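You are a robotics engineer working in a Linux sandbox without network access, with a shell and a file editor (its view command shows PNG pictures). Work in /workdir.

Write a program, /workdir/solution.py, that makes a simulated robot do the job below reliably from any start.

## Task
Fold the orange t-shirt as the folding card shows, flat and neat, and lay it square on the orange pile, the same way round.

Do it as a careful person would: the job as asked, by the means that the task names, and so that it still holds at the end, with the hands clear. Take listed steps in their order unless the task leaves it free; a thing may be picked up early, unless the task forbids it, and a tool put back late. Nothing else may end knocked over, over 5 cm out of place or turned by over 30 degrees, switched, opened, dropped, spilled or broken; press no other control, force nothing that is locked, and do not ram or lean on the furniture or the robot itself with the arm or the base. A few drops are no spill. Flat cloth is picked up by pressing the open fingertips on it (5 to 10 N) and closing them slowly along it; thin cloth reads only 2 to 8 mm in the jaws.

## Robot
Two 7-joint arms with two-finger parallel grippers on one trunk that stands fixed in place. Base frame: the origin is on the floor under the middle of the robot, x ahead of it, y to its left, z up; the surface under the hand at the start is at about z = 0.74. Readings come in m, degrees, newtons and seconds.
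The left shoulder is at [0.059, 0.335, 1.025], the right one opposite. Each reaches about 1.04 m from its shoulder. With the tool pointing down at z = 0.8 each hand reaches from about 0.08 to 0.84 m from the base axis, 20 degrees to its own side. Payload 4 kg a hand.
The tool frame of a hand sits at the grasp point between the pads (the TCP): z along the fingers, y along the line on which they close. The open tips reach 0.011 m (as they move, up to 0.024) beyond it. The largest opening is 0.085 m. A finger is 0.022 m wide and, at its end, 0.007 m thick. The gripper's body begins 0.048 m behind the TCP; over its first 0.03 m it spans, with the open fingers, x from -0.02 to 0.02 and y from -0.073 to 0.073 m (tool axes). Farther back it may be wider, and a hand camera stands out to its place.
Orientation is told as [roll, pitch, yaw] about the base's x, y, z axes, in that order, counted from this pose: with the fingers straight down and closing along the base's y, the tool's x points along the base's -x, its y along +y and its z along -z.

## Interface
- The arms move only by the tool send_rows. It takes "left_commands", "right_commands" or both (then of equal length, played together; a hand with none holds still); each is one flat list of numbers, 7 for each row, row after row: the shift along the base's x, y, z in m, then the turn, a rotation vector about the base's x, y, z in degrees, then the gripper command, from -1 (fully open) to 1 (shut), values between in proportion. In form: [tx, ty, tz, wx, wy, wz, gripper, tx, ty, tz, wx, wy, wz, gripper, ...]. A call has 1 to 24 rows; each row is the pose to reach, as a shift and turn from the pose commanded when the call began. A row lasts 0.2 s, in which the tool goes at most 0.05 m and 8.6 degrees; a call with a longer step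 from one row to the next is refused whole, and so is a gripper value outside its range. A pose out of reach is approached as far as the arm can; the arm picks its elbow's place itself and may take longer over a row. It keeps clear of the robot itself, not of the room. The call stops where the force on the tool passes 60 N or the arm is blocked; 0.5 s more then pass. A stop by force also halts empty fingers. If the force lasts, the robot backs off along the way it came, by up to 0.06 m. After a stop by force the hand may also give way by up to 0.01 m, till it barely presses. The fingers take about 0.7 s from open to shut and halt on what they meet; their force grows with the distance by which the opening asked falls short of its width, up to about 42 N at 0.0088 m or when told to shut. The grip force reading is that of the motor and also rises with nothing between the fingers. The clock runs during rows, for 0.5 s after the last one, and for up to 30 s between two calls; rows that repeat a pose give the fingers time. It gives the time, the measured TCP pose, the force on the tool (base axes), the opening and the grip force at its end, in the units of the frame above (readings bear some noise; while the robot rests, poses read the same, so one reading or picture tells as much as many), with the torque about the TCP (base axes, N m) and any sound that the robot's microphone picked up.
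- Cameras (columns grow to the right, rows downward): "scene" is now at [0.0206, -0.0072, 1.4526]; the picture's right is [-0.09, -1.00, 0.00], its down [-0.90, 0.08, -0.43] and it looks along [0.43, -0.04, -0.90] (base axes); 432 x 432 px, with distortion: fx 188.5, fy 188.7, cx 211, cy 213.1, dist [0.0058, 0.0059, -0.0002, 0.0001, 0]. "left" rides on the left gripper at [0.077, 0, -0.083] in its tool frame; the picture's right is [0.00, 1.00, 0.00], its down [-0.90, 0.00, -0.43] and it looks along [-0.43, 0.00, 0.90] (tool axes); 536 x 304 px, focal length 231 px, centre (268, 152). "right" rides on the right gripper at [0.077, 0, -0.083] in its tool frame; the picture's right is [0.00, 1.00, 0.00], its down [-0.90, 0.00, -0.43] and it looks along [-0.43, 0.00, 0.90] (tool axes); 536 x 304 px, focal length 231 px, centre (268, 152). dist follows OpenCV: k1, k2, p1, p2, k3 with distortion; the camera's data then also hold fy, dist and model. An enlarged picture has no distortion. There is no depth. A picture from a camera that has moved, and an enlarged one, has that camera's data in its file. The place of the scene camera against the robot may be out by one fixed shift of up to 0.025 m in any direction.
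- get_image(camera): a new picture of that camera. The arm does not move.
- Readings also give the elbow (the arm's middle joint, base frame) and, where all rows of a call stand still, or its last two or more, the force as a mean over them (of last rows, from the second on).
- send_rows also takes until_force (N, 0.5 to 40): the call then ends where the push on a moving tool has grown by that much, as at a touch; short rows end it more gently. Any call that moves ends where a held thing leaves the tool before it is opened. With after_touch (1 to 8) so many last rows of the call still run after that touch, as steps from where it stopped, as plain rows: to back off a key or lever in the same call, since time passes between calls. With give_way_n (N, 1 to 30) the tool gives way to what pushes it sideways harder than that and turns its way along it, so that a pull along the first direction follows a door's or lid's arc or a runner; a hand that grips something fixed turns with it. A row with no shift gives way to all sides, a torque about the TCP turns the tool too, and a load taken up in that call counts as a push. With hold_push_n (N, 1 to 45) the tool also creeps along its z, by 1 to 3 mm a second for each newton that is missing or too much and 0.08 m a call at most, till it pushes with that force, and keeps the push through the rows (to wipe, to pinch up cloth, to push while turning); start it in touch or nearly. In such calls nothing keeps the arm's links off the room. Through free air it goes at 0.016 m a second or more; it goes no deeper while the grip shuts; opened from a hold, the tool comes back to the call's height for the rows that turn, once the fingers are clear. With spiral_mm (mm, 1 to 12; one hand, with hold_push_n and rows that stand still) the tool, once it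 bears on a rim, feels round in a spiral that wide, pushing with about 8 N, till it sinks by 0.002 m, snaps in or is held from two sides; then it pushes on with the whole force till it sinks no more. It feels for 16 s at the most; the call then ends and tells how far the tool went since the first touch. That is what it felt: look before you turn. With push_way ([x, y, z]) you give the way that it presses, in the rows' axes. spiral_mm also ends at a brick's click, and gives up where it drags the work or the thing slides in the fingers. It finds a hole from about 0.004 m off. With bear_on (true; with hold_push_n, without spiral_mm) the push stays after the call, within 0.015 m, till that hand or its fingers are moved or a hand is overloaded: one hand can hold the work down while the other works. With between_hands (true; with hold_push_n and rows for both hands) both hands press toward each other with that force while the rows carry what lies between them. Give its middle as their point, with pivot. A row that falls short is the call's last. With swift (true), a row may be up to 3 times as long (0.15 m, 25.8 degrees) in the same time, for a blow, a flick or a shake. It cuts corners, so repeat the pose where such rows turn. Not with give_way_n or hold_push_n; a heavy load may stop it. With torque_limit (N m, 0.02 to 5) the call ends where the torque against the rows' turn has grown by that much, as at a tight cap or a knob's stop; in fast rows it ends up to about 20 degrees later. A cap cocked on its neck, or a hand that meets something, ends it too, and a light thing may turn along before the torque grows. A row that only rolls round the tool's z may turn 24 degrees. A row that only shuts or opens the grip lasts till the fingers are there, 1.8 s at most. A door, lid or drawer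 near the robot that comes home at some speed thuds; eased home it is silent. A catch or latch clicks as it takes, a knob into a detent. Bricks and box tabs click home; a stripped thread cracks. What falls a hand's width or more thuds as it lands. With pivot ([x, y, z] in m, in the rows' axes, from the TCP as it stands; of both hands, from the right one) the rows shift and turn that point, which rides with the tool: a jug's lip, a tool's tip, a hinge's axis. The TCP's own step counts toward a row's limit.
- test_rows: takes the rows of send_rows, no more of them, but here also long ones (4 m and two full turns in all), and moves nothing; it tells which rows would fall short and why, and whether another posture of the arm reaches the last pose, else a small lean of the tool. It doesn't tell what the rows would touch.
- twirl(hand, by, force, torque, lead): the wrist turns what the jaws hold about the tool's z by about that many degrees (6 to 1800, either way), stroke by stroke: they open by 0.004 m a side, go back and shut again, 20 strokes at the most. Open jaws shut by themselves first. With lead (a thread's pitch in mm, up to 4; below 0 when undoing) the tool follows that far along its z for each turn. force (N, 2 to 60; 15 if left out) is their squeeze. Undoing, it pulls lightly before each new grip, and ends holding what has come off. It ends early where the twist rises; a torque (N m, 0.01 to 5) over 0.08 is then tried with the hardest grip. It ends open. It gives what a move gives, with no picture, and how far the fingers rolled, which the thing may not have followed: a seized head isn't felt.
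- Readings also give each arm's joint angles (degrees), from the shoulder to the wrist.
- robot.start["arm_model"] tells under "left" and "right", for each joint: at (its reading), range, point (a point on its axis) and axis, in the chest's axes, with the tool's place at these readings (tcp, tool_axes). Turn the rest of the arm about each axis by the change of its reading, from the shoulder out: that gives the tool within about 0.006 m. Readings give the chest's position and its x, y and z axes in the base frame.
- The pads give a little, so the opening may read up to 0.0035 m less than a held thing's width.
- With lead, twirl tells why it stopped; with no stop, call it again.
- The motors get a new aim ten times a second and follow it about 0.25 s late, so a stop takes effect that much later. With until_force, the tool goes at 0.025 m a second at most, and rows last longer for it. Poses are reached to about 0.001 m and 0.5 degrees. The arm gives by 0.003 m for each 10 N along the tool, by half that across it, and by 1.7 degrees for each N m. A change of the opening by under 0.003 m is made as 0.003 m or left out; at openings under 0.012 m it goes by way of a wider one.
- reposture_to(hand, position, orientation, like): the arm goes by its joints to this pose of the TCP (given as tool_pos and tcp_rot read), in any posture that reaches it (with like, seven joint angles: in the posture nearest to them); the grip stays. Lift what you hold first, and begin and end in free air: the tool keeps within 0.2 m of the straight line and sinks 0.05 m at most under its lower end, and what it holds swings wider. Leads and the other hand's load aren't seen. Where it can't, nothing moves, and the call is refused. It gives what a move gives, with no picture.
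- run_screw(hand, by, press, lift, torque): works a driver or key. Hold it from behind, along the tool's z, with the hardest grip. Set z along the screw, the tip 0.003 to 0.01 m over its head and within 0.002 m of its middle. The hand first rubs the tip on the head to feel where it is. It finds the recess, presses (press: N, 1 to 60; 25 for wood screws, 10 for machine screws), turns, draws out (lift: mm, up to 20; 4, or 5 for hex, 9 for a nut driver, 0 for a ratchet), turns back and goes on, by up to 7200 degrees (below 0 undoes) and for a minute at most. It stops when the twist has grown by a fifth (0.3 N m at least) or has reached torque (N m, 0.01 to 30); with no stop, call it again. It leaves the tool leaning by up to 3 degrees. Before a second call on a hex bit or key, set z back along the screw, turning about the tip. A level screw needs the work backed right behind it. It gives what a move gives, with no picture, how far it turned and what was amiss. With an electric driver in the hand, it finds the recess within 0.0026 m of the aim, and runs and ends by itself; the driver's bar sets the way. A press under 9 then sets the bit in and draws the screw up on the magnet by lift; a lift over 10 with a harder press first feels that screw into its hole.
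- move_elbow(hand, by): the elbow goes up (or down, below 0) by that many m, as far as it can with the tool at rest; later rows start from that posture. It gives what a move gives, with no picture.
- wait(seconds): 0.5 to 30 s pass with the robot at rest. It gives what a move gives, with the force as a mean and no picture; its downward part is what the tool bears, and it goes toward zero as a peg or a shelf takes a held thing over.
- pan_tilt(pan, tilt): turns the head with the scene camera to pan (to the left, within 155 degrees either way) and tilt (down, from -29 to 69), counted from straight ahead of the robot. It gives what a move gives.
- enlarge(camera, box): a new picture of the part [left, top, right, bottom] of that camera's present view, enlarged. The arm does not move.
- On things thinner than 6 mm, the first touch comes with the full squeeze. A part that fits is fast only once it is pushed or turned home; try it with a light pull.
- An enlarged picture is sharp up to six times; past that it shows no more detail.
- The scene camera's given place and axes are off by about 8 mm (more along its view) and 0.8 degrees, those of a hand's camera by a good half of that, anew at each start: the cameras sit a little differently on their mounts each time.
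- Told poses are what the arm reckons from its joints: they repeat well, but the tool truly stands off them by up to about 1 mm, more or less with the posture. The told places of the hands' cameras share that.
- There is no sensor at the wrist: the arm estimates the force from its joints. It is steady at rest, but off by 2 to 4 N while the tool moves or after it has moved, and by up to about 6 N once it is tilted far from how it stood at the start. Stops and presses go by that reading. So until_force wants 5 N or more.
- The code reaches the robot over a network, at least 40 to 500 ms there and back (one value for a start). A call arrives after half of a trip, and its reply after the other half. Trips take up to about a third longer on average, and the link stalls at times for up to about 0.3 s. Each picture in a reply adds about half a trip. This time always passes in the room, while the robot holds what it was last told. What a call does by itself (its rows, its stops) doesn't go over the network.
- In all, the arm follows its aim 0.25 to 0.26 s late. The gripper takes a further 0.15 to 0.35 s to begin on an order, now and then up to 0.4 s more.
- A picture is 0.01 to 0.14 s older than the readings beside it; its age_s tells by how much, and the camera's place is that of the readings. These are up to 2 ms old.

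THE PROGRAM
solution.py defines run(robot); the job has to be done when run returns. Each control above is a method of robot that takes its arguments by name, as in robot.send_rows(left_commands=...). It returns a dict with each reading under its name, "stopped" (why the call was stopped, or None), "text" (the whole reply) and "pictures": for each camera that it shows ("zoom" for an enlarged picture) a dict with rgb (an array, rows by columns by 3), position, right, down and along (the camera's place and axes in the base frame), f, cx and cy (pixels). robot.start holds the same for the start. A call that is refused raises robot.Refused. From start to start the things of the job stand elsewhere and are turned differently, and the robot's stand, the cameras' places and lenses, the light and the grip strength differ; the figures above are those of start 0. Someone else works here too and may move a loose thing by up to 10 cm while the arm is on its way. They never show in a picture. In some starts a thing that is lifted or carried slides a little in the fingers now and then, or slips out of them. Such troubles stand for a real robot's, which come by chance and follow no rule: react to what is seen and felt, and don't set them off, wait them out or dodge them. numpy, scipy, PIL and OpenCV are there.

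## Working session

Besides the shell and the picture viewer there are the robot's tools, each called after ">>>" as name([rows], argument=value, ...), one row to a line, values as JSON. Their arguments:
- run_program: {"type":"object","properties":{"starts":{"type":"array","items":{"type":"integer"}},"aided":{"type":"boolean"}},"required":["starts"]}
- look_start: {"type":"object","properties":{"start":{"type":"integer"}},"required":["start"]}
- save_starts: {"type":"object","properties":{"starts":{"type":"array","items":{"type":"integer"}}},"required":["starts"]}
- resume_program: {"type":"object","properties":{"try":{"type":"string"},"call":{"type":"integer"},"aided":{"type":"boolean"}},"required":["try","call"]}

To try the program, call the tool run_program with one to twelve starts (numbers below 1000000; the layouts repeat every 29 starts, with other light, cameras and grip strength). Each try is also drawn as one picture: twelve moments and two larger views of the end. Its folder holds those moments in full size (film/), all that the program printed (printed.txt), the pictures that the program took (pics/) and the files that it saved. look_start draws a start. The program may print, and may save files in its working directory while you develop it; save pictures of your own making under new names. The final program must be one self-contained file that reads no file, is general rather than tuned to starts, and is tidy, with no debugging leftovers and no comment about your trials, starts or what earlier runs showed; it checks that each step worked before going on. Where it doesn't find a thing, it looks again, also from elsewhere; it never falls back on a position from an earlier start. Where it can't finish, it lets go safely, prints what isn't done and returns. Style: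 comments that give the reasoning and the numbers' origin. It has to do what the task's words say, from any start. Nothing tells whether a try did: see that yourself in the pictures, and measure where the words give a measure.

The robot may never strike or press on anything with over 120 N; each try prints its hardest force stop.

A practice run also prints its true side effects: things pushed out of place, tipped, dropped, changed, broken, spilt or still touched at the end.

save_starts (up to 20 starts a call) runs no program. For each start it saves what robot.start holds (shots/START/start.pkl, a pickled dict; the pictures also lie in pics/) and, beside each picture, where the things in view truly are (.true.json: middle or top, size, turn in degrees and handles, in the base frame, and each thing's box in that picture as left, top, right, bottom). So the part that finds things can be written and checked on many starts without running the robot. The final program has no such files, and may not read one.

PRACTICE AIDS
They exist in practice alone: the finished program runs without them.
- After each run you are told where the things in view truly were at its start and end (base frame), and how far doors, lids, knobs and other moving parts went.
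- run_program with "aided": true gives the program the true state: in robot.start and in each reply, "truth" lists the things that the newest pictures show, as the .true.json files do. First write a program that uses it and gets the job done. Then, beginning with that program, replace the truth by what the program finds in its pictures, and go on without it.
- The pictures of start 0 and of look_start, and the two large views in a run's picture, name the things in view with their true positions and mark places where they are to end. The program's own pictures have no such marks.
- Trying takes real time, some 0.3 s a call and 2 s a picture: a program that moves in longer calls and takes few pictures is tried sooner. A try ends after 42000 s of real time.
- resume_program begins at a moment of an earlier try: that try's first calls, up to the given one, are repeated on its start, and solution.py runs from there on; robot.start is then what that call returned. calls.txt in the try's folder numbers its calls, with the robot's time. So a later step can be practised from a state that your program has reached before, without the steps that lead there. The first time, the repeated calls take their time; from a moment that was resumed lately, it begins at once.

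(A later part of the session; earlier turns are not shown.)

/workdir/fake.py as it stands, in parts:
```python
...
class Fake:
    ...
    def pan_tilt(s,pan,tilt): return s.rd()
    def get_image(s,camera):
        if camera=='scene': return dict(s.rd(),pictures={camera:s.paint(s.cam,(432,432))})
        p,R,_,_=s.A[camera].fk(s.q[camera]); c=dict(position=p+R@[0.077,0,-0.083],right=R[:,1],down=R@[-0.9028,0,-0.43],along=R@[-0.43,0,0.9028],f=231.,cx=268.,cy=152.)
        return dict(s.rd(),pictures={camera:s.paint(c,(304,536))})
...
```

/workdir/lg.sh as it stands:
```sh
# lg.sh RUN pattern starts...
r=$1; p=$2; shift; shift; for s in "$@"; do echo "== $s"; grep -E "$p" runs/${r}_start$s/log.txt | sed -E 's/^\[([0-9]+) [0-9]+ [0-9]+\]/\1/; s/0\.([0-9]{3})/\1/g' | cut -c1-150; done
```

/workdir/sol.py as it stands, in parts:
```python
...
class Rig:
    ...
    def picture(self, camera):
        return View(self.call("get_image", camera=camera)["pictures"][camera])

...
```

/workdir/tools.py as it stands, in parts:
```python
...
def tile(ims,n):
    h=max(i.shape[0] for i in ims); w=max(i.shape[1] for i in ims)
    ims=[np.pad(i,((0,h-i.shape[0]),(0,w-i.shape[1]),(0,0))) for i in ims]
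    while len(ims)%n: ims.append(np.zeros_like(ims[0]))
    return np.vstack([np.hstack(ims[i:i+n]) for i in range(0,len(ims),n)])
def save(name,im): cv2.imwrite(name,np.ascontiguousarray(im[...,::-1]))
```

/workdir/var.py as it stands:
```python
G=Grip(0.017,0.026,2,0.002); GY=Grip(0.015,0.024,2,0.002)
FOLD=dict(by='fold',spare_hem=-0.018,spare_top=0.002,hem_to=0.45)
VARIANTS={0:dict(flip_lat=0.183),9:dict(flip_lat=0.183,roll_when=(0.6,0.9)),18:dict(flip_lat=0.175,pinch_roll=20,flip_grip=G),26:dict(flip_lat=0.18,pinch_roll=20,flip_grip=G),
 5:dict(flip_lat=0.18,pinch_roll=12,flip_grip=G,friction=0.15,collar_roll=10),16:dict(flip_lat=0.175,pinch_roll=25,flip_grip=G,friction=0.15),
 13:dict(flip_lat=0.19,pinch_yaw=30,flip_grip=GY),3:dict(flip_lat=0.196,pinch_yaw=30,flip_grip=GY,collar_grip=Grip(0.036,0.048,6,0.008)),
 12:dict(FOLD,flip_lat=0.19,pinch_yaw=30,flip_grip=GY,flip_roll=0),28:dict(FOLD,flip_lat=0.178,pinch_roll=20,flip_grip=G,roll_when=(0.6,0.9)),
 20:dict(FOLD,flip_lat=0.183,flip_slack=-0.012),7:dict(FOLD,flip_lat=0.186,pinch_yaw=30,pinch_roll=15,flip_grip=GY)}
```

```bash
cd /workdir && bash lg.sh 012 'pinch|strip|packet|SLIP|TROU|done' 0 9 18 26 5 16 13 3 12 28 20 7; cat > pick.py <<'E'
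# pick.py RUN starts note offset ncol scale [cam] [out]: the picture(s) taken at/after a log note (offset: nth picture of that camera from the note's call on)
import sys,glob,re
from tools import *
run,starts,spec,n,sc=sys.argv[1:6]; out=sys.argv[6] if len(sys.argv)>6 else 'v/a.png'; ims=[]
def pictures(s):
    calls=[l.split() for l in open(f'runs/{run}_start{s}/calls.txt') if l[:1].isdigit() or l[:1]==' ']
    took=[int(c[0]) for c in calls if c[3] in ('get_image','enlarge')]
    fs=sorted(f for f in glob.glob(f'runs/{run}_start{s}/pics/*.png') if '/000_' not in f)
    return list(zip(took[::-1],fs[::-1]))[::-1]
for s in starts.split(','):
    ps=pictures(s); log=[(int(l[1:].split()[0]),l.split('] ')[1].split()[0]) for l in open(f'runs/{run}_start{s}/log.txt')]
    for item in spec.split(','):
        name,k,cam,off=item.split(':'); cs=[c for c,w in log if w==name]; f=None
        try:
            c=cs[int(k)]; off=int(off); sel=[f for t,f in ps if f.endswith(cam+'.png') and (t>c if off>=0 else t<=c)]; f=sel[off]
        except IndexError: pass
        if f is None: ims.append(np.zeros((10,10,3),'u1')); continue
        im=cv2.imread(f)[...,::-1]; im=np.clip(im*(185/np.percentile(im,90)),0,255).astype('u1'); im=cv2.resize(im,None,fx=float(sc),fy=float(sc),interpolation=cv2.INTER_AREA)
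        cv2.putText(im,s+':'+f.split('/')[-1][:5],(3,14),0,0.5,(0,255,0),1); ims.append(im)
save(out,tile(ims,int(n)))
E
head -3 runs/012_start0/calls.txt; python3 pick.py 012 0,9,18,26,5,16,13,12,28,20,7 side:0:zoom:-1 4 0.9
```

```text
== 0
22 pinch 2.1 2.8
38 pinch 2.3 6.0
41 SLIP right 6.0 3.2
49 pinch 3.7 2.1
57 strip 184 182 174 167 158 207 208 230 181.4
60 pinch 4.8 4.8
63 SLIP right 4.8 2.8
69 packet 181 111 115 104 183.2
72 pinch 3.2 3.9
89 done 848 neck 018 -073 035 corners -064 -097 103 -080 105 089 -102 061 own 089 048 104 -035 -047 004 -013 -057
== 9
22 pinch 3.7 3.1
38 pinch 1.9 1.9
49 pinch 4.0 3.7
57 strip 191 193 189 185 180 215 212 230 180.0
60 pinch 5.3 3.7
63 SLIP left 5.3 2.8
68 packet 194 110 113 108 180.6
71 pinch 3.7 4.3
88 done 820 neck -197 -155 -040 corners -252 -087 -170 -205 109 -079 093 102 own 085 063 105 -042 -163 -063 -109 -125
== 18
22 pinch 1.9 3.1
38 pinch 1.9 4.1
49 pinch 2.4 2.4
57 strip 189 191 188 184 173 207 208 219 178.7
60 pinch 3.6 7.7
63 SLIP right 7.7 3.6
68 packet 189 106 109 106 178.2
71 pinch 4.8 4.3
89 done 837 neck 052 -006 008 corners -126 064 -070 -112 107 -097 100 104 own 102 053 117 -050 -031 018 -046 -025
== 26
22 pinch 1.5 2.0
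35 TROUBLE the collar lies folded over
== 5
22 pinch 2.0 2.0
38 pinch 2.4 3.2
49 pinch 6.0 4.1
52 SLIP left 6.0 3.2
52 SLIP right 4.1 2.4
57 strip 196 192 184 175 163 202 209 225 178.2
60 pinch 3.6 8.0
63 SLIP right 8.0 3.2
68 packet 189 108 105 107 179.8
71 pinch 6.9 7.1
74 SLIP left 6.9 4.1
89 done 825 neck 074 -002 006 corners -087 -095 103 -096 104 100 -116 081 own 093 046 109 -048 -043 041 -042 -024
== 16
22 pinch 2.3 1.3
38 pinch 2.9 5.2
49 pinch 3.1 2.1
57 strip 192 193 189 185 182 212 210 226 179.8
60 pinch 3.1 6.5
63 SLIP right 6.5 3.1
68 packet 195 105 104 110 180.5
71 pinch 4.7 5.2
89 done 862 neck 045 -073 026 corners -069 058 -077 -087 115 -082 097 083 own 073 037 076 -044 -027 -038 -045 020
== 13
22 pinch 000 1.9
30 pinch 1.9 1.6
43 TROUBLE the collar lies folded over
== 3
22 pinch 000 000
30 pinch 000 000
38 pinch 000 000
41 TROUBLE the cloth would not stay in the fingers
== 12
22 pinch 000 000
30 pinch 000 1.5
38 pinch 2.4 3.3
49 TROUBLE the collar lies folded over
== 28
22 pinch 1.9 2.2
38 pinch 2.2 4.4
49 pinch 4.1 2.2
57 strip 173 177 176 174 168 209 212 220 179.2
60 pinch 3.7 3.3
68 packet 176 215 101 106 181.0
71 pinch 7.0 5.6
87 done 819 neck 114 011 -008 corners -087 -080 110 -096 102 110 -091 084 own 099 086 100 -047 061 024 059 -027
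== 20
22 pinch 2.2 1.9
38 pinch 3.3 2.2
41 SLIP left 3.3 1.9
50 pinch 2.2 4.4
53 SLIP right 4.4 1.9
59 strip 165 177 182 183 178 221 218 221 180.0
62 pinch 4.4 6.7
65 SLIP right 6.7 3.3
70 packet 183 221 104 107 179.7
73 pinch 6.7 4.4
89 done 815 neck 114 012 -002 corners -096 -087 103 -092 109 091 -096 085 own 076 043 080 -065 053 026 034 -039
== 7
22 pinch 2.1 2.7
35 TROUBLE the collar lies folded over
1 1.3 s pan_tilt
2 1.4 s get_image
3 2.6 s pan_tilt
```

View /workdir/v/a.png

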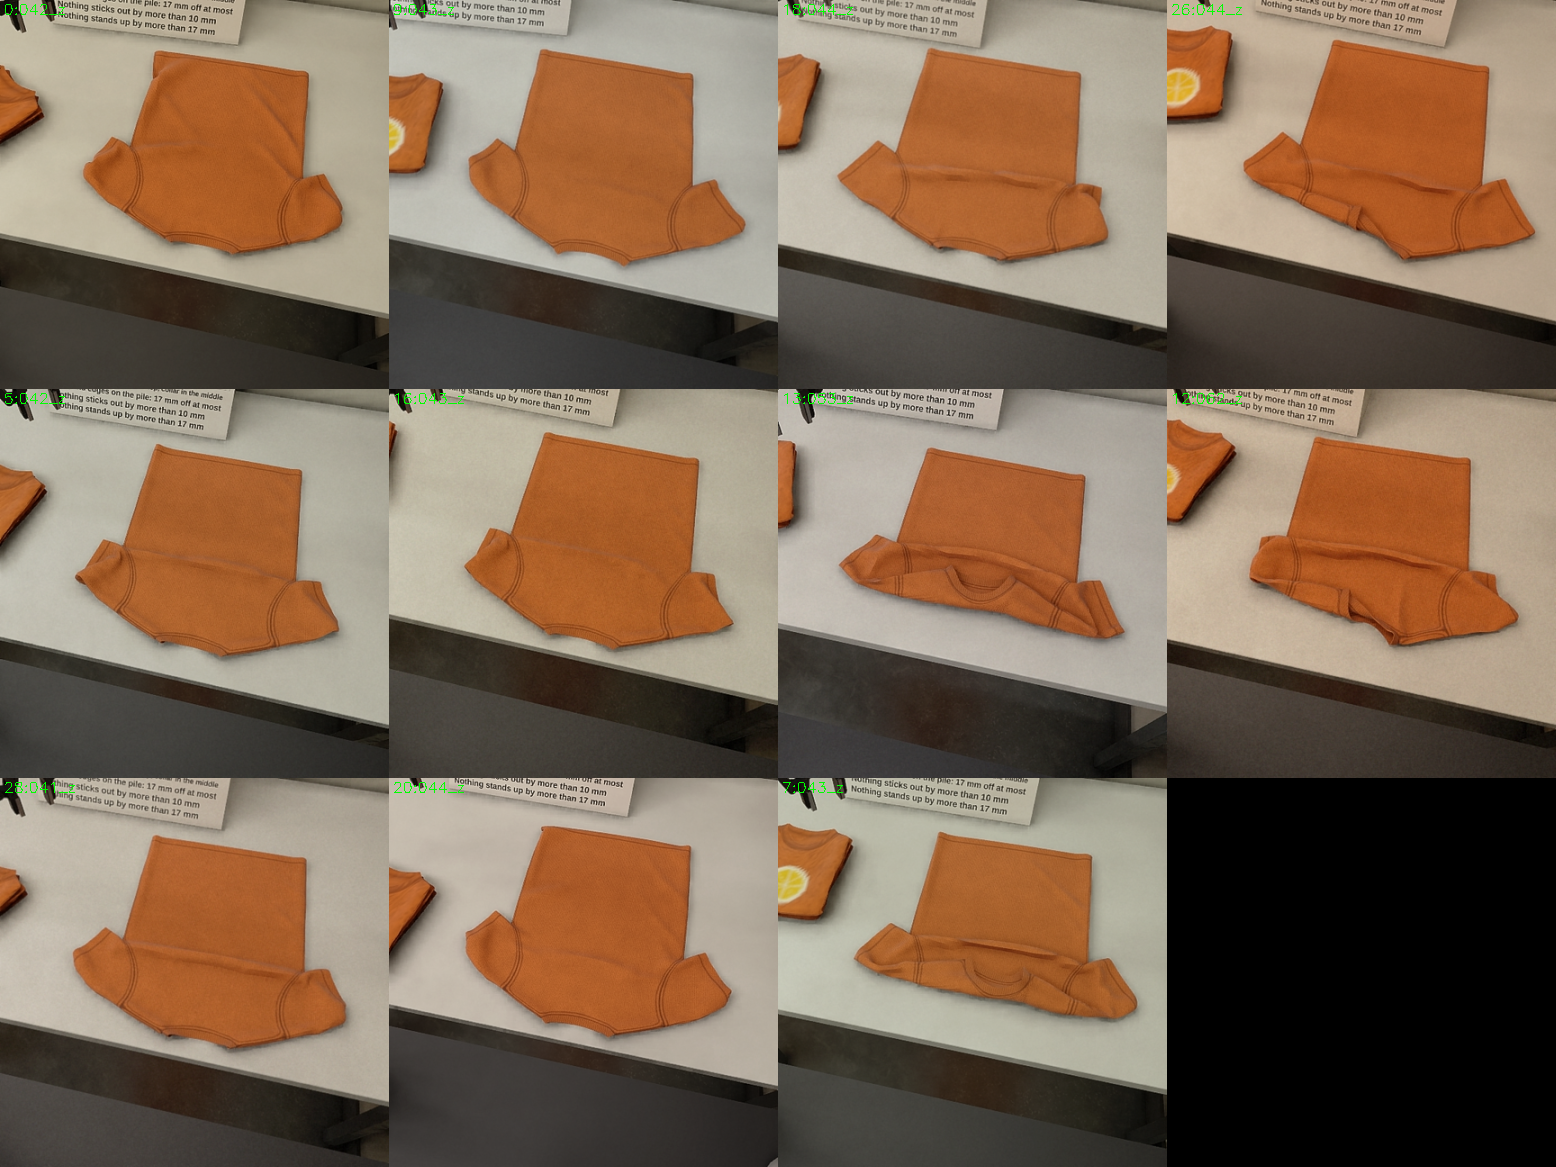

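```bash
cd /workdir && wc -l sol.py dev.py var.py && cat sol.py
```

```text
  685 sol.py
   53 dev.py
    7 var.py
  745 total
"""Fold the orange t-shirt as its card shows and lay it on the orange pile."""
from collections import namedtuple

import cv2
import numpy as np
from scipy.ndimage import map_coordinates
from scipy.spatial.transform import Rotation

HANDS = ("left", "right")
SIDE = {"left": 1, "right": -1}
AHEAD, LEFT, UP = np.eye(3)
FINGERS_DOWN = np.diag([-1.0, 1.0, -1.0])

TABLE = 0.74
TIP = 0.024
WRIST = 0.334
NEAREST, FARTHEST = 0.265, 0.715

HALF_SHIRT = np.array([(0, 0), (0, 0.166), (0.258, 0.167), (0.248, 0.203), (0.337, 0.258),
                       (0.349, 0.245), (0.395, 0.165), (0.433, 0.072), (0.448, 0.054),
                       (0.438, 0.04), (0.433, 0)])
LENGTH = 0.448
ELBOW_LEAN = {"left": -20, "right": 5}

Pose = namedtuple("Pose", "tip R opening")
Grip = namedtuple("Grip", "depth opening tilt thickness")

class P:
    flip_lat = 0.18
    flip_slack = -0.004
    flip_grip = Grip(0.017, 0.025, 2, 0.002)
    pinch_roll = 0
    pinch_yaw = 0
    roll_when = (0, 0.4)
    by = 'collar'
    collar_grip = Grip(0.032, 0.042, 5, 0.008)
    collar_lat = 0.066
    collar_roll = 20
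    flip_roll = 17
    flip_yaw = 0
    friction = 0.02
    end_pitch = 0
    wiggle = 0
    flip_step = 0.035
    corner_grip = Grip(0.021, 0.026, 3, 0.002)
    cuff_grip = Grip(0.024, 0.030, 3, 0.002)
    hem_grip = Grip(0.027, 0.031, 7, 0.004)
    packet_grip = Grip(0.028, 0.038, 8, 0.008)
    corner_in = 0.018
    cuff_in = 0.004
    lean = 25
    own_lean = 0
    arc = 0.7
    wipe = 0.018
    spare_hem = 0.006
    spare_top = 0.003
    hem_to = 0.442
    hem_lat = 0.058
    roll = 28
    stop = None


class Trouble(Exception):
    """The job cannot go on."""


def note(*a):
    pass


# ---------------------------------------------------------------- geometry

def turn(axis, degrees):
    axis = np.asarray(axis, float)
    return Rotation.from_rotvec(axis / np.linalg.norm(axis) * np.radians(degrees)).as_matrix()


def upright(yaw):
    return turn(UP, yaw) @ FINGERS_DOWN


def closing_along(way, about):
    yaw = np.degrees(np.arctan2(way[1], way[0])) - 90
    return upright(about + (yaw - about + 90) % 180 - 90)


class Frame:
    def __init__(self, origin, yaw):
        self.origin, self.yaw, self.R = np.array(origin, float), yaw, turn(UP, yaw)
        self.along, self.across = self.R[:, 0], self.R[:, 1]

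    def at(self, along, across=0.0, up=0.0):
        return self.origin + np.stack(np.broadcast_arrays(along, across, up), -1) @ self.R.T

    def local(self, points):
        return (points - self.origin) @ self.R


def robust_fit(misfit, spread, scales):
    spread = np.asarray(spread, float)
    x = np.zeros(len(spread))
    for scale in scales:
        for _ in range(5):
            r = misfit(x)
            slope = np.stack([(misfit(x + 0.02 * d) - r) / 0.02 for d in np.diag(spread)], 1)
            weight = 100 / len(r) / (scale ** 2 + r ** 2)
            weighted = slope.T * weight
            x = x - spread * np.linalg.solve(weighted @ slope + np.eye(len(x)), weighted @ r + x / spread)
    return x


# ------------------------------------------------------------------ seeing

class View:
    def __init__(self, picture):
        self.rgb = picture["rgb"]
        self.place = np.array(picture["position"], float)
        self.axes = np.array([picture[k] for k in ("right", "down", "along")], float)
        self.focal = np.array([picture["f"], picture.get("fy", picture["f"])])
        self.centre = np.array([picture["cx"], picture["cy"]])

    def corrected(self, error):
        view = object.__new__(View)
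        view.__dict__.update(self.__dict__)
        view.place = self.place + error[:3] @ self.axes
        view.axes = Rotation.from_rotvec(error[3:]).as_matrix() @ self.axes
        return view

    def pixels(self, points):
        seen = (points - self.place) @ self.axes.T
        return seen[..., :2] / np.maximum(seen[..., 2:], 1e-3) * self.focal + self.centre

    def points(self, pixels, z):
        flat = (pixels - self.centre) / self.focal
        rays = flat @ self.axes[:2] + self.axes[2]
        return self.place + rays * ((z - self.place[2]) / rays[..., 2:])


def is_orange(rgb):
    r, g, b = np.moveaxis(rgb.astype(np.float32), -1, 0)
    return (r - b > 0.47 * r) & (g - b < 0.52 * (r - b)) & (r > 25)


def is_yellow(rgb):
    r, g, b = np.moveaxis(rgb.astype(np.float32), -1, 0)
    return (r - b > 0.5 * r) & (g - b > 0.68 * (r - b)) & (r > 60)


class Plan:
    CELL = 0.001

    def __init__(self, view, middle, half, z):
        self.z = z
        self.corner = np.asarray(middle[:2]) - half
        cells = np.arange(0, 2 * half, self.CELL)
        x, y = np.meshgrid(self.corner[0] + cells, self.corner[1] + cells, indexing="ij")
        pixels = view.pixels(np.stack([x, y, np.full_like(x, z)], -1)).astype(np.float32)
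        self.rgb = cv2.remap(cv2.GaussianBlur(view.rgb, (3, 3), 0.6), pixels, None, cv2.INTER_LINEAR)
        self.orange = cv2.morphologyEx(is_orange(self.rgb).astype(np.uint8), cv2.MORPH_OPEN, np.ones((3, 3)))

    def to_points(self, cells):
        flat = self.corner + np.asarray(cells) * self.CELL
        return np.concatenate([flat, np.full(flat.shape[:-1] + (1,), self.z)], -1)

    def things(self, least=0.015):
        solid = np.zeros_like(self.orange)
        cv2.drawContours(solid, cv2.findContours(self.orange, cv2.RETR_EXTERNAL, cv2.CHAIN_APPROX_NONE)[0], -1, 1, -1)
        cores = (cv2.distanceTransform(solid, cv2.DIST_L2, 5) * self.CELL > 0.025).astype(np.uint8)
        gap, owner = cv2.distanceTransformWithLabels(1 - cores, cv2.DIST_L2, 5)
        masks = ((owner == label) & (solid > 0) & (gap * self.CELL < 0.07) for label in np.unique(owner[cores > 0]))
        found = [Patch(self, mask.astype(np.uint8)) for mask in masks if mask.sum() * self.CELL ** 2 > least]
        return sorted(found, key=lambda patch: -patch.area)


class Patch:
    def __init__(self, plan, mask):
        self.plan, self.mask = plan, mask
        cells = np.argwhere(mask)
        self.area = len(cells) * plan.CELL ** 2
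        self.middle = plan.to_points(cells.mean(0))
        line = max(cv2.findContours(mask, cv2.RETR_EXTERNAL, cv2.CHAIN_APPROX_NONE)[0], key=len)
        self.outline = plan.to_points(line[:, 0, ::-1])
        self.field = plan.CELL * (cv2.distanceTransform(1 - mask, cv2.DIST_L2, 5)
                                  - cv2.distanceTransform(mask, cv2.DIST_L2, 5))
        yellow = np.argwhere(is_yellow(plan.rgb) & (self.field < -0.005))
        self.print = plan.to_points(yellow.mean(0)) if len(yellow) * plan.CELL ** 2 > 0.0008 else None

    def outside(self, points):
        cells = (np.asarray(points)[..., :2] - self.plan.corner) / self.plan.CELL
        return map_coordinates(self.field, cells.reshape(-1, 2).T, order=1, mode="nearest").reshape(cells.shape[:-1])

    def farthest(self, way, near):
        rim = self.outline[np.linalg.norm(self.outline - near, axis=1) < 0.06]
        if not len(rim):
            raise Trouble("a corner of the shirt is not where its shape says")
        return rim[rim @ way > (rim @ way).max() - 0.002 * np.linalg.norm(way)].mean(0)

    def reach(self, start, way):
        steps = np.arange(0, 0.5, 0.0005)
        return steps[np.argmax(self.outside(start + steps[:, None] * way) > 0)]


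def shirt_outline(right=-1.0, left=1.0):
    corners = np.vstack([HALF_SHIRT, HALF_SHIRT[-2::-1] * [1, -1]])
    run = np.r_[0, np.cumsum(np.linalg.norm(np.diff(corners, axis=0), axis=1))]
    along, across = (np.interp(np.arange(0, run[-1], 0.005), run, c) for c in corners.T)
    return along, across.clip(right, left)


def fit_shirt(patch, yaw, right=-1.0, left=1.0, hint=None):
    along, across = shirt_outline(right, left)
    moments = cv2.moments(np.c_[along, across].astype(np.float32))
    middle = np.array([moments["m10"], moments["m01"], 0]) / moments["m00"]

    def fitted(start, used, scales):
        def frame(x):
            centre = start.at(*middle) + [x[0], x[1], 0]
            return Frame(centre - turn(UP, start.yaw + x[2]) @ middle, start.yaw + x[2])
        return frame(robust_fit(lambda x: patch.outside(frame(x).at(along[used], across[used])), [0.05, 0.05, 20], scales))

    starts = [fitted(Frame([*patch.middle[:2], TABLE] - turn(UP, yaw) @ middle, yaw), along > -1, (0.03, 0.01))]
    used = (across > right) & (across < left) & (np.abs(across) < 0.17)
    fits = [fitted(start, used, (0.008, 0.003)) for start in starts + [hint] * (hint is not None)]
    return min(fits, key=lambda fit: np.abs(patch.outside(fit.at(along[used], across[used]))).clip(0, 0.01).mean())


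def fit_strip(patch, yaw, span):
    frame = Frame([*patch.middle[:2], TABLE], yaw)
    for _ in range(3):
        along = np.linspace(-span, span, 15)
        left, right = (np.array([patch.reach(frame.at(s), side * frame.across) for s in along]) for side in (1, -1))
        slope, shift = np.polyfit(along, (left - right) / 2, 1)
        frame = Frame(frame.at(0, shift), frame.yaw + np.degrees(slope))
    return frame, np.median(left + right)


# ------------------------------------------------------------------ moving

class Arm:
    def __init__(self, model, chest):
        self.angles = np.array(model["at"], float)
        self.points = np.array(model["point"]) + chest
        self.axes = np.array(model["axis"], float)
        self.limits = np.array(model["range"], float)
        self.tcp = np.array(model["tcp"]) + chest
        self.R = Rotation.from_matrix(np.array(model["tool_axes"]).T).as_matrix()
        self.shoulder = np.array([self.points[1][0], self.points[0][1], self.points[1][2]])

    def forward(self, angles):
        R, shift, points, axes = np.eye(3), np.zeros(3), [], []
        for point, axis, change in zip(self.points, self.axes, angles - self.angles):
            points.append(R @ point + shift)
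            axes.append(R @ axis)
            step = turn(axes[-1], change)
            R, shift = step @ R, step @ (shift - points[-1]) + points[-1]
        return R @ self.tcp + shift, R @ self.R, np.array(points), np.array(axes)

    def posture(self, side, tcp, R, lean):
        wrist = tcp - (WRIST - TIP) * R[:, 2] - self.shoulder
        heading = np.degrees(np.arctan2(wrist[1], wrist[0]))
        results = []
        for roll in (-120, 0, 120):
            angles = np.array([-side * heading, 30, lean, 90, 0, 60, roll])
            for _ in range(30):
                at, axes_now, points, axes = self.forward(angles)
                error = np.r_[tcp - at, 0.3 * Rotation.from_matrix(R @ axes_now.T).as_rotvec()]
                jacobian = np.vstack([np.cross(axes, at - points).T, 0.3 * axes.T])
                jacobian[:, 2] = 0
                step = jacobian.T @ np.linalg.solve(jacobian @ jacobian.T + 1e-4 * np.eye(6), error)
                step *= 0.3 / max(0.3, np.abs(step).max())
                angles = np.clip(angles + np.degrees(step), *self.limits.T)
            results.append((np.linalg.norm(error), angles))
        return min(results, key=lambda result: result[0])[1]

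    def strain(self, tip, R):
        distance = np.linalg.norm(tip - WRIST * R[:, 2] - self.shoulder)
        return max(NEAREST - distance, distance - FARTHEST, 0)

    def leant(self, tip, R, axis=None):
        if axis is None:
            axis = np.cross(R[:, 2], tip - self.shoulder)
        options = (turn(axis, degrees) @ R for degrees in sorted(range(-60, 61), key=abs))
        return min(options, key=lambda option: self.strain(tip, option))


class Rig:
    def __init__(self, robot):
        self.robot, self.now = robot, dict(robot.start)
        chest = np.array(self.now["chest position"])
        self.arms = {hand: Arm(self.now["arm_model"][hand], chest) for hand in HANDS}
        self.asked = {hand: self.opening(hand) for hand in HANDS}
        self.errors = {camera: np.zeros(6) for camera in ("scene",) + HANDS}
        self.scene = None

    def call(self, name, **arguments):
        reply = getattr(self.robot, name)(**arguments)
        self.now.update(reply)
        return reply

    def opening(self, hand):
        return self.now[hand + "_opening"]

    def pose(self, hand):
        R = Rotation.from_euler("xyz", self.now[hand + "_tcp_rot"], degrees=True).as_matrix() @ FINGERS_DOWN
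        return Pose(np.array(self.now[hand + "_tool_pos"]) + TIP * R[:, 2], R, self.asked[hand])

    def play(self, paths, **options):
        count = len(next(iter(paths.values())))
        for part in np.array_split(np.arange(count), -(-count // 24)):
            rows = {}
            for hand, path in paths.items():
                start, numbers = self.pose(hand), []
                for tip, R, opening in (path[i] for i in part):
                    numbers += [*(tip - start.tip - TIP * (R[:, 2] - start.R[:, 2])),
                                *Rotation.from_matrix(R @ start.R.T).as_rotvec(degrees=True),
                                np.clip(1 - 2 * opening / 0.085, -1, 1)]
                    self.asked[hand] = opening
                rows[hand + "_commands"] = [float(number) for number in numbers]
            stopped = self.call("send_rows", **rows, **options)["stopped"]
            if stopped:
                raise Trouble(stopped)

    def move(self, *stops, step=0.04):
        last = {hand: self.pose(hand) for hand in stops[0]}
        paths = {hand: [] for hand in last}
        for stop in stops:
            stop = {hand: pose._replace(R=self.arms[hand].leant(pose.tip, pose.R)) for hand, pose in stop.items()}
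            turns = {hand: Rotation.from_matrix(stop[hand].R @ last[hand].R.T) for hand in stop}
            rows = int(1 + max(max(np.linalg.norm(stop[hand].tip - last[hand].tip) / step,
                                   np.degrees(turns[hand].magnitude()) / 7.5) for hand in stop))
            for hand, (tip, R, opening) in last.items():
                for share in np.arange(1, rows + 1) / rows:
                    paths[hand].append(Pose(tip + share * (stop[hand].tip - tip),
                                            Rotation.from_rotvec(share * turns[hand].as_rotvec()).as_matrix() @ R,
                                            stop[hand].opening))
            last = stop
        self.play(paths)

    def shift(self, hands, *offsets, opening=None):
        poses = {hand: self.pose(hand) for hand in hands}
        self.move(*({hand: Pose(tip + offset, R, asked if opening is None else opening)
                     for hand, (tip, R, asked) in poses.items()} for offset in offsets))

    def rest_pose(self, hand):
        return Pose(np.array([0.5, 0.3 * SIDE[hand], TABLE + 0.24]), upright(-135 * SIDE[hand]), 0.04)

    def straighten(self, hand):
        tip, R, _ = self.rest_pose(hand)
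        tcp = tip - TIP * R[:, 2]
        angles = self.arms[hand].posture(SIDE[hand], tcp, R, ELBOW_LEAN[hand])
        if np.abs(angles - self.now[hand + "_joint angles"]).max() > 12:
            self.call("reposture_to", hand=hand, position=tcp.tolist(), like=angles.tolist(),
< truncated lines 358-414 >
... = x.reshape(3, 6)
            return np.concatenate([
                shirt.outside(scene.points(scene.corrected(errors[0]).pixels(
                    view.corrected(errors[index]).points(pixels, shirt.plan.z)), shirt.plan.z))
                for scene, shirt, view, index, pixels in sights])

        spread = [0.015] * 3 + [0.014] * 3 + ([0.004] * 3 + [0.008] * 3) * 2
        x = robust_fit(misfit, spread, (0.02, 0.008, 0.003, 0.0015))
        note("calibration", np.percentile(np.abs(misfit(x)), [50, 90]) * 1000)
        rig.errors = dict(zip(rig.errors, x.reshape(3, 6)))

    def look(self, height=0.002, half=0.3):
        self.rig.rest()
        things = Plan(self.rig.zoom(self.middle, half), self.middle, half + 0.06, TABLE + height).things()
        patch = min(things, key=lambda thing: np.linalg.norm(thing.middle - self.middle))
        self.middle = patch.middle
        return patch

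    def bite(self, hand, edge, inward, grip, yaw=None, roll=0):
        R = turn(np.cross(inward, UP), grip.tilt) @ closing_along(inward, -135 * SIDE[hand] if yaw is None else yaw)
        tip = edge + inward * (grip.depth - grip.opening / 2)
        R = self.rig.arms[hand].leant(tip, turn(R[:, 1], -roll) @ R, R[:, 1])
        slope = np.sin(np.radians(grip.tilt))
        tip[2] = (TABLE + max(grip.thickness - grip.opening / 2 * slope, (grip.opening / 2 + 0.005) * slope)
                  + 0.011 * abs(R[2, 0]) - 0.03 * max(0, grip.opening - 0.02))
        return Pose(tip, R, grip.opening)

    def pinch(self, bites):
        rig = self.rig

        def above(height):
            return {hand: pose._replace(tip=pose.tip + UP * height) for hand, pose in bites.items()}

        rig.move(above(0.08))
        rig.move(*(above(height) for height in (0.035, 0.012, 0.003, -0.0012)))
        rig.play({hand: [rig.pose(hand)._replace(opening=opening)
                         for opening in (pose.opening, pose.opening, max(0.013, pose.opening / 2), 0)]
                  for hand, pose in bites.items()}, hold_push_n=6)
        note("pinch", [rig.opening(hand) * 1000 for hand in bites])
        return all(rig.opening(hand) > 0.0012 for hand in bites)

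    def take(self, find):
        for attempt in range(3):
            bites, found = find()
            if self.pinch(bites):
                return found
            self.rig.shift(bites, np.zeros(3), opening=0.03)
        raise Trouble("the cloth would not stay in the fingers")

    def let_go(self, hands, onward, opening=0.03):
        self.rig.shift(hands, np.zeros(3), opening=opening)
        self.rig.shift(hands, onward + UP * 0.004, onward * 1.3 + UP * 0.03)

    def turn_face_down(self):
        rig = self.rig
        lat, grip = P.flip_lat, P.flip_grip

        def find():
            patch = self.look()
            shirt = fit_shirt(patch, 0)
            note("shirt", shirt.origin[:2], shirt.yaw)
            tops = {hand: 0.3 + patch.reach(shirt.at(0.3, SIDE[hand] * (lat + 0.009 * (P.pinch_roll > 0))), shirt.along) for hand in HANDS}
            return ({hand: self.bite(hand, shirt.at(tops[hand], side * lat), turn(UP, side * P.pinch_yaw) @ -shirt.along, grip, None, P.pinch_roll)
                     for hand, side in SIDE.items()}, (shirt, np.mean(list(tops.values())) - grip.depth))

        shirt, drop = self.take(find)
        lat = np.linalg.norm(rig.pose("left").tip - rig.pose("right").tip) / 2 - np.sin(np.radians(P.pinch_yaw)) * grip.opening / 2
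        x0, y0 = shirt.origin[0], shirt.at(drop)[1]
        hem = x0 + 0.43
        y1 = min(0.0, self.pile_right - 0.295)

        def held(x, z, pitch, share=1.0, yaw=0, roll=0, slack=0):
            frame = Frame([x, y0 + share * (y1 - y0), TABLE + z], shirt.yaw * (1 - share))
            return {hand: Pose(frame.at(0, side * (lat - share * P.flip_slack / 2 - slack)),
                               turn(AHEAD, side * roll) @ turn(LEFT, -pitch) @ upright(frame.yaw - (90 + yaw) * side), 0)
                    for hand, side in SIDE.items()}

        yaw = P.flip_yaw
        rig.move(held(x0 + drop - 0.015, 0.066, 0, 0.1, 0, -P.pinch_roll), held(x0 + 0.305, 0.236, 10, 0.4, yaw / 2, -P.pinch_roll / 2),
                 held(x0 + 0.34, drop + 0.04, 25, 0.8, yaw), held(hem + 0.025, drop + 0.045, 30, 1, yaw))
        note("up")
        path = []
        for share in (0.02, 0.08, 0.16, 0.27, 0.4, 0.54, 0.67, 0.8, 0.9):
            laid = share * drop
            hanging, pull = drop - laid, laid * np.interp(share, (0.16, 0.54), (0.4, P.friction))
            late = np.clip((share - 0.27) / 0.4, 0, 1)
            path.append(held(hem + 0.015 * (1 - share) - laid - pull * np.arcsinh(hanging / pull),
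                             np.hypot(hanging, pull) - pull + 0.008, 30 + (P.end_pitch - 30) * min(1, share / 0.8), 1,
                             yaw * (1 - late), P.flip_roll * np.interp(share, P.roll_when, (0, 1))))
        end = hem - drop
        path.append(held(end, 0.013, P.end_pitch, 1, 0, P.flip_roll))
        if P.wiggle:
            path += [held(end + 0.008, 0.016, P.end_pitch, slack=P.wiggle), held(end, 0.013, P.end_pitch)]
        rig.move(*path, step=P.flip_step)
        note("down")
        self.let_go(HANDS, -AHEAD * 0.012, 0.035)
        self.middle = np.array([hem - 0.235, y1, TABLE])
        self.yaw = 180.0

    def fold_in(self, side, limits):
        rig = self.rig
        own, other = HANDS[::-side]
        grips = {other: P.corner_grip, own: P.cuff_grip}
        spare = {other: P.spare_hem, own: P.spare_top}

        def find():
            patch = self.look()
            shirt = fit_shirt(patch, self.yaw, *limits, hint=self.shirt)
            out = side * shirt.across
            misfit = patch.outside(shirt.at(*shirt_outline(*limits)))
            corner = shirt.local(patch.farthest(out - shirt.along, shirt.at(0, side * 0.166)))[0] + P.corner_in
            edges = {other: shirt.at(corner, side * (0.12 + patch.reach(shirt.at(corner + 0.005, side * 0.12), out))),
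                     own: patch.farthest(out + 0.3 * shirt.along, shirt.at(0.33, side * 0.25)) - P.cuff_in * shirt.along}
            note("side", shirt.origin[:2], shirt.yaw, "fit", np.percentile(np.abs(misfit), [50, 90, 100]) * 1000, "at", *[shirt.local(e)[:2] for e in edges.values()])
            note("folds", [patch.reach(shirt.at(s), -out) for s in (0.04, 0.12, 0.22, 0.33, 0.39)], "/", [patch.reach(shirt.at(s), out) for s in (0.04, 0.12, 0.22)])
            if misfit[np.abs(shirt_outline()[1]) < 0.06].max() > 0.03:
                raise Trouble("the collar lies folded over")
            return {hand: self.bite(hand, edges[hand], -out, grips[hand], 180, -20 * (hand == other))
                    for hand in HANDS}, (shirt, edges)

        shirt, edges = self.take(find)
        self.shirt, self.yaw = shirt, shirt.yaw
        starts = {hand: rig.pose(hand) for hand in HANDS}
        path = []
        for share in np.linspace(0.1, 1, 12):
            path.append({})
            for hand, start in starts.items():
                radius = side * shirt.local(edges[hand])[1] - grips[hand].depth - 0.092 - spare[hand] / 2
                tip = start.tip - side * shirt.across * radius * (1 - np.cos(np.pi * share))
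                tip[2] = TABLE + P.arc * radius * np.sin(np.pi * share) + 0.002 + (0.019 if hand == other else 0.014) * share
                lean = share * (P.lean if hand == other else P.own_lean)
                path[-1][hand] = Pose(tip, turn(shirt.along, side * lean) @ start.R, 0)
        rig.move(*path)
        note("over")
        self.let_go(HANDS, -side * shirt.across * P.wipe)
        self.middle = shirt.at(0.235)

    def fold_sides(self):
        self.shirt = None
        self.fold_in(1, [-1, 1])
        self.fold_in(-1, [-1, 0.09])

    def fold_hem(self):
        rig = self.rig
        lat, grip = P.hem_lat, P.hem_grip

        def find():
            patch = self.look(0.006, 0.26)
            strip, width = fit_strip(patch, self.yaw, 0.17)
            hems = {hand: patch.reach(strip.at(0, -SIDE[hand] * lat), -strip.along) for hand in HANDS}
            collar = strip.local(patch.outline)[:, 0].max()
            note("strip", [patch.reach(strip.at(s), strip.across) + patch.reach(strip.at(s), -strip.across) for s in (-0.19, -0.1, 0, 0.1, 0.18)], list(hems.values()), collar, strip.yaw)
            return ({hand: self.bite(hand, strip.at(-hems[hand], -SIDE[hand] * lat), strip.along, grip)
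                     for hand in HANDS}, (strip, collar))

        strip, collar = self.take(find)
        self.yaw = strip.yaw
        starts = {hand: rig.pose(hand) for hand in HANDS}
        first = np.mean([strip.local(pose.tip)[0] for pose in starts.values()])
        last = collar - grip.opening / 2 - (LENGTH - P.hem_to) - grip.depth
        radius = (last - first) / 2
        rig.move(*({hand: Pose(strip.at(first + radius * (1 - np.cos(np.pi * share)), -SIDE[hand] * lat,
                                        0.65 * radius * np.sin(np.pi * share) + 0.004 + 0.02 * share),
                               closing_along(strip.along, -90 * SIDE[hand]), 0) for hand in HANDS}
                   for share in np.linspace(0.08, 1, 14)), step=0.045)
        self.let_go(HANDS, strip.along * 0.018, 0.035)
        self.middle = strip.at(collar - 0.12)

    def turn_onto_pile(self):
        rig = self.rig
        lat, grip = 0.06, P.packet_grip

        def find():
            patch = self.look(0.011, 0.17)
            packet, width = fit_strip(patch, self.yaw, 0.07)
            folds = {hand: patch.reach(packet.at(0, -SIDE[hand] * lat), -packet.along) for hand in HANDS}
            length = packet.local(patch.outline)[:, 0].max() + np.mean(list(folds.values()))
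            note("packet", width, length, list(folds.values()), packet.yaw)
            return ({hand: self.bite(hand, packet.at(-folds[hand], -SIDE[hand] * lat), packet.along, grip, -90, SIDE[hand] * P.roll)
                     for hand in HANDS}, (packet, length))

        packet, length = self.take(find)
        drop = length - grip.depth

        def held(frame, along, up, pitch):
            def poses(degrees):
                return {hand: Pose(frame.at(along, SIDE[hand] * lat, up), frame.R @ turn(LEFT, -degrees)
                                   @ turn(AHEAD, -SIDE[hand] * P.roll) @ upright(-90), 0) for hand in HANDS}
            return min((poses(degrees) for degrees in sorted(range(-15, 81, 5), key=lambda d: abs(d - pitch))),
                       key=lambda option: sum(rig.arms[hand].strain(*option[hand][:2]) for hand in HANDS))

        origin = np.mean([rig.pose(hand).tip for hand in HANDS], 0)
        here = Frame([origin[0], origin[1], TABLE], packet.yaw - 180)
        pile, collar = self.find_pile()
        clear = drop + 0.035
        rig.move(held(here, -0.015, 0.05, 0), held(here, -0.04, 0.13, 0), held(here, -0.06, drop + 0.02, 10),
                 held(here, -0.04, pile.origin[2] - TABLE + clear, 25), step=0.035)
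        rig.move(held(pile, collar - 0.005, clear, 25))
        note("hang")
        end = collar - drop
        rig.move(held(pile, collar - 0.005, drop, 25), held(pile, collar - 0.04, drop - 0.035, 22),
                 held(pile, end + 0.065, 0.085, 10), held(pile, end + 0.015, 0.035, 4), held(pile, end, 0.022, 0), step=0.03)
        note("laid")
        rig.shift(HANDS, np.zeros(3), opening=0.045)
        poses = {hand: rig.pose(hand) for hand in HANDS}
        rig.move(*({hand: pose._replace(tip=pose.tip - back * pose.R[:, 2] + UP * up) for hand, pose in poses.items()}
                   for back, up in ((0.04, 0.005), (0.09, 0.04))), step=0.02)
        note("laid")
        rig.rest()

    def turn_by_collar(self):
        rig = self.rig
        lat, grip = P.collar_lat, P.collar_grip

        def find():
            patch = self.look(0.008, 0.17)
            packet, width = fit_strip(patch, self.yaw, 0.07)
            ends = {hand: patch.reach(packet.at(0, -SIDE[hand] * lat), packet.along) for hand in HANDS}
            fold = patch.reach(packet.at(0), -packet.along)
            note("packet", width, fold, list(ends.values()), packet.yaw)
            end = np.mean(list(ends.values()))
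            return ({hand: self.bite(hand, packet.at(end, -side * (lat + 0.003)), turn(UP, -side * 15) @ -packet.along, grip, -90, 10 * (side > 0))
                     for hand, side in SIDE.items()}, (packet, fold + end - 0.005))

        packet, length = self.take(find)
        drop = length - grip.depth

        def held(frame, along, up, share=1.0):
            return {hand: Pose(frame.at(along, side * lat, up),
                               frame.R @ turn(AHEAD, -side * (share * P.collar_roll + (1 - share) * 10 * (side > 0)))
                               @ upright(-90 - (1 - share) * 15 * side), 0) for hand, side in SIDE.items()}

        origin = np.mean([rig.pose(hand).tip for hand in HANDS], 0)
        here = Frame([origin[0], origin[1], TABLE], packet.yaw - 180)
        pile, collar = self.find_pile()
        clear = drop + 0.03
        rig.move(held(here, 0.01, 0.05, 0), held(here, 0.05, 0.12, 0.4), held(here, 0.11, drop + 0.01),
                 held(here, 0.13, pile.origin[2] - TABLE + clear), step=0.035)
        note("lifted")
        start = -length / 2 + 0.006
        rig.move(held(pile, start, clear))
        note("hang")
        end = length / 2 - grip.depth
        path = [held(pile, start, drop + 0.005)]
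        for share in (0.05, 0.15, 0.3, 0.45, 0.6, 0.75):
            laid = share * drop
            hanging, pull = drop - laid, 0.4 * laid
            path.append(held(pile, end - drop + laid + pull * np.arcsinh(hanging / pull),
                             np.hypot(hanging, pull) - pull + 0.015 * share ** 0.5))
        rig.move(*path, held(pile, end + 0.003, 0.024), step=0.03)
        note("laid")
        rig.shift(HANDS, np.zeros(3), opening=0.04)
        poses = {hand: rig.pose(hand) for hand in HANDS}
        rig.move(*({hand: pose._replace(tip=pose.tip + pile.along * on - back * pose.R[:, 2] + UP * up) for hand, pose in poses.items()}
                   for on, back, up in ((0.018, 0.005, 0.003), (0.025, 0.03, 0.01), (0.02, 0.08, 0.04))), step=0.02)
        rig.rest()

    def survey(self, point):
        rig = self.rig
        R = upright(-135) @ turn(LEFT, 15)
        rig.move({"left": Pose(np.r_[point[:2], TABLE + 0.48] - R @ [0.077, 0, -0.083 - TIP], R, 0.085)})
        pixels = rig.picture("left").pixels(point)
        box = np.r_[pixels - 105, pixels + 105].clip(0, [536, 304, 536, 304])
        picture = rig.call("enlarge", camera="left", box=[int(edge) for edge in box])["pictures"]["zoom"]
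        return View(picture).corrected(rig.errors["left"])

    def do(self):
        self.calibrate()
        self.find_pile()
        self.turn_face_down()
        self.fold_sides()
        self.fold_hem()
        self.turn_by_collar() if P.by == 'collar' else self.turn_onto_pile()


def run(robot):
    Job(robot).do()
```

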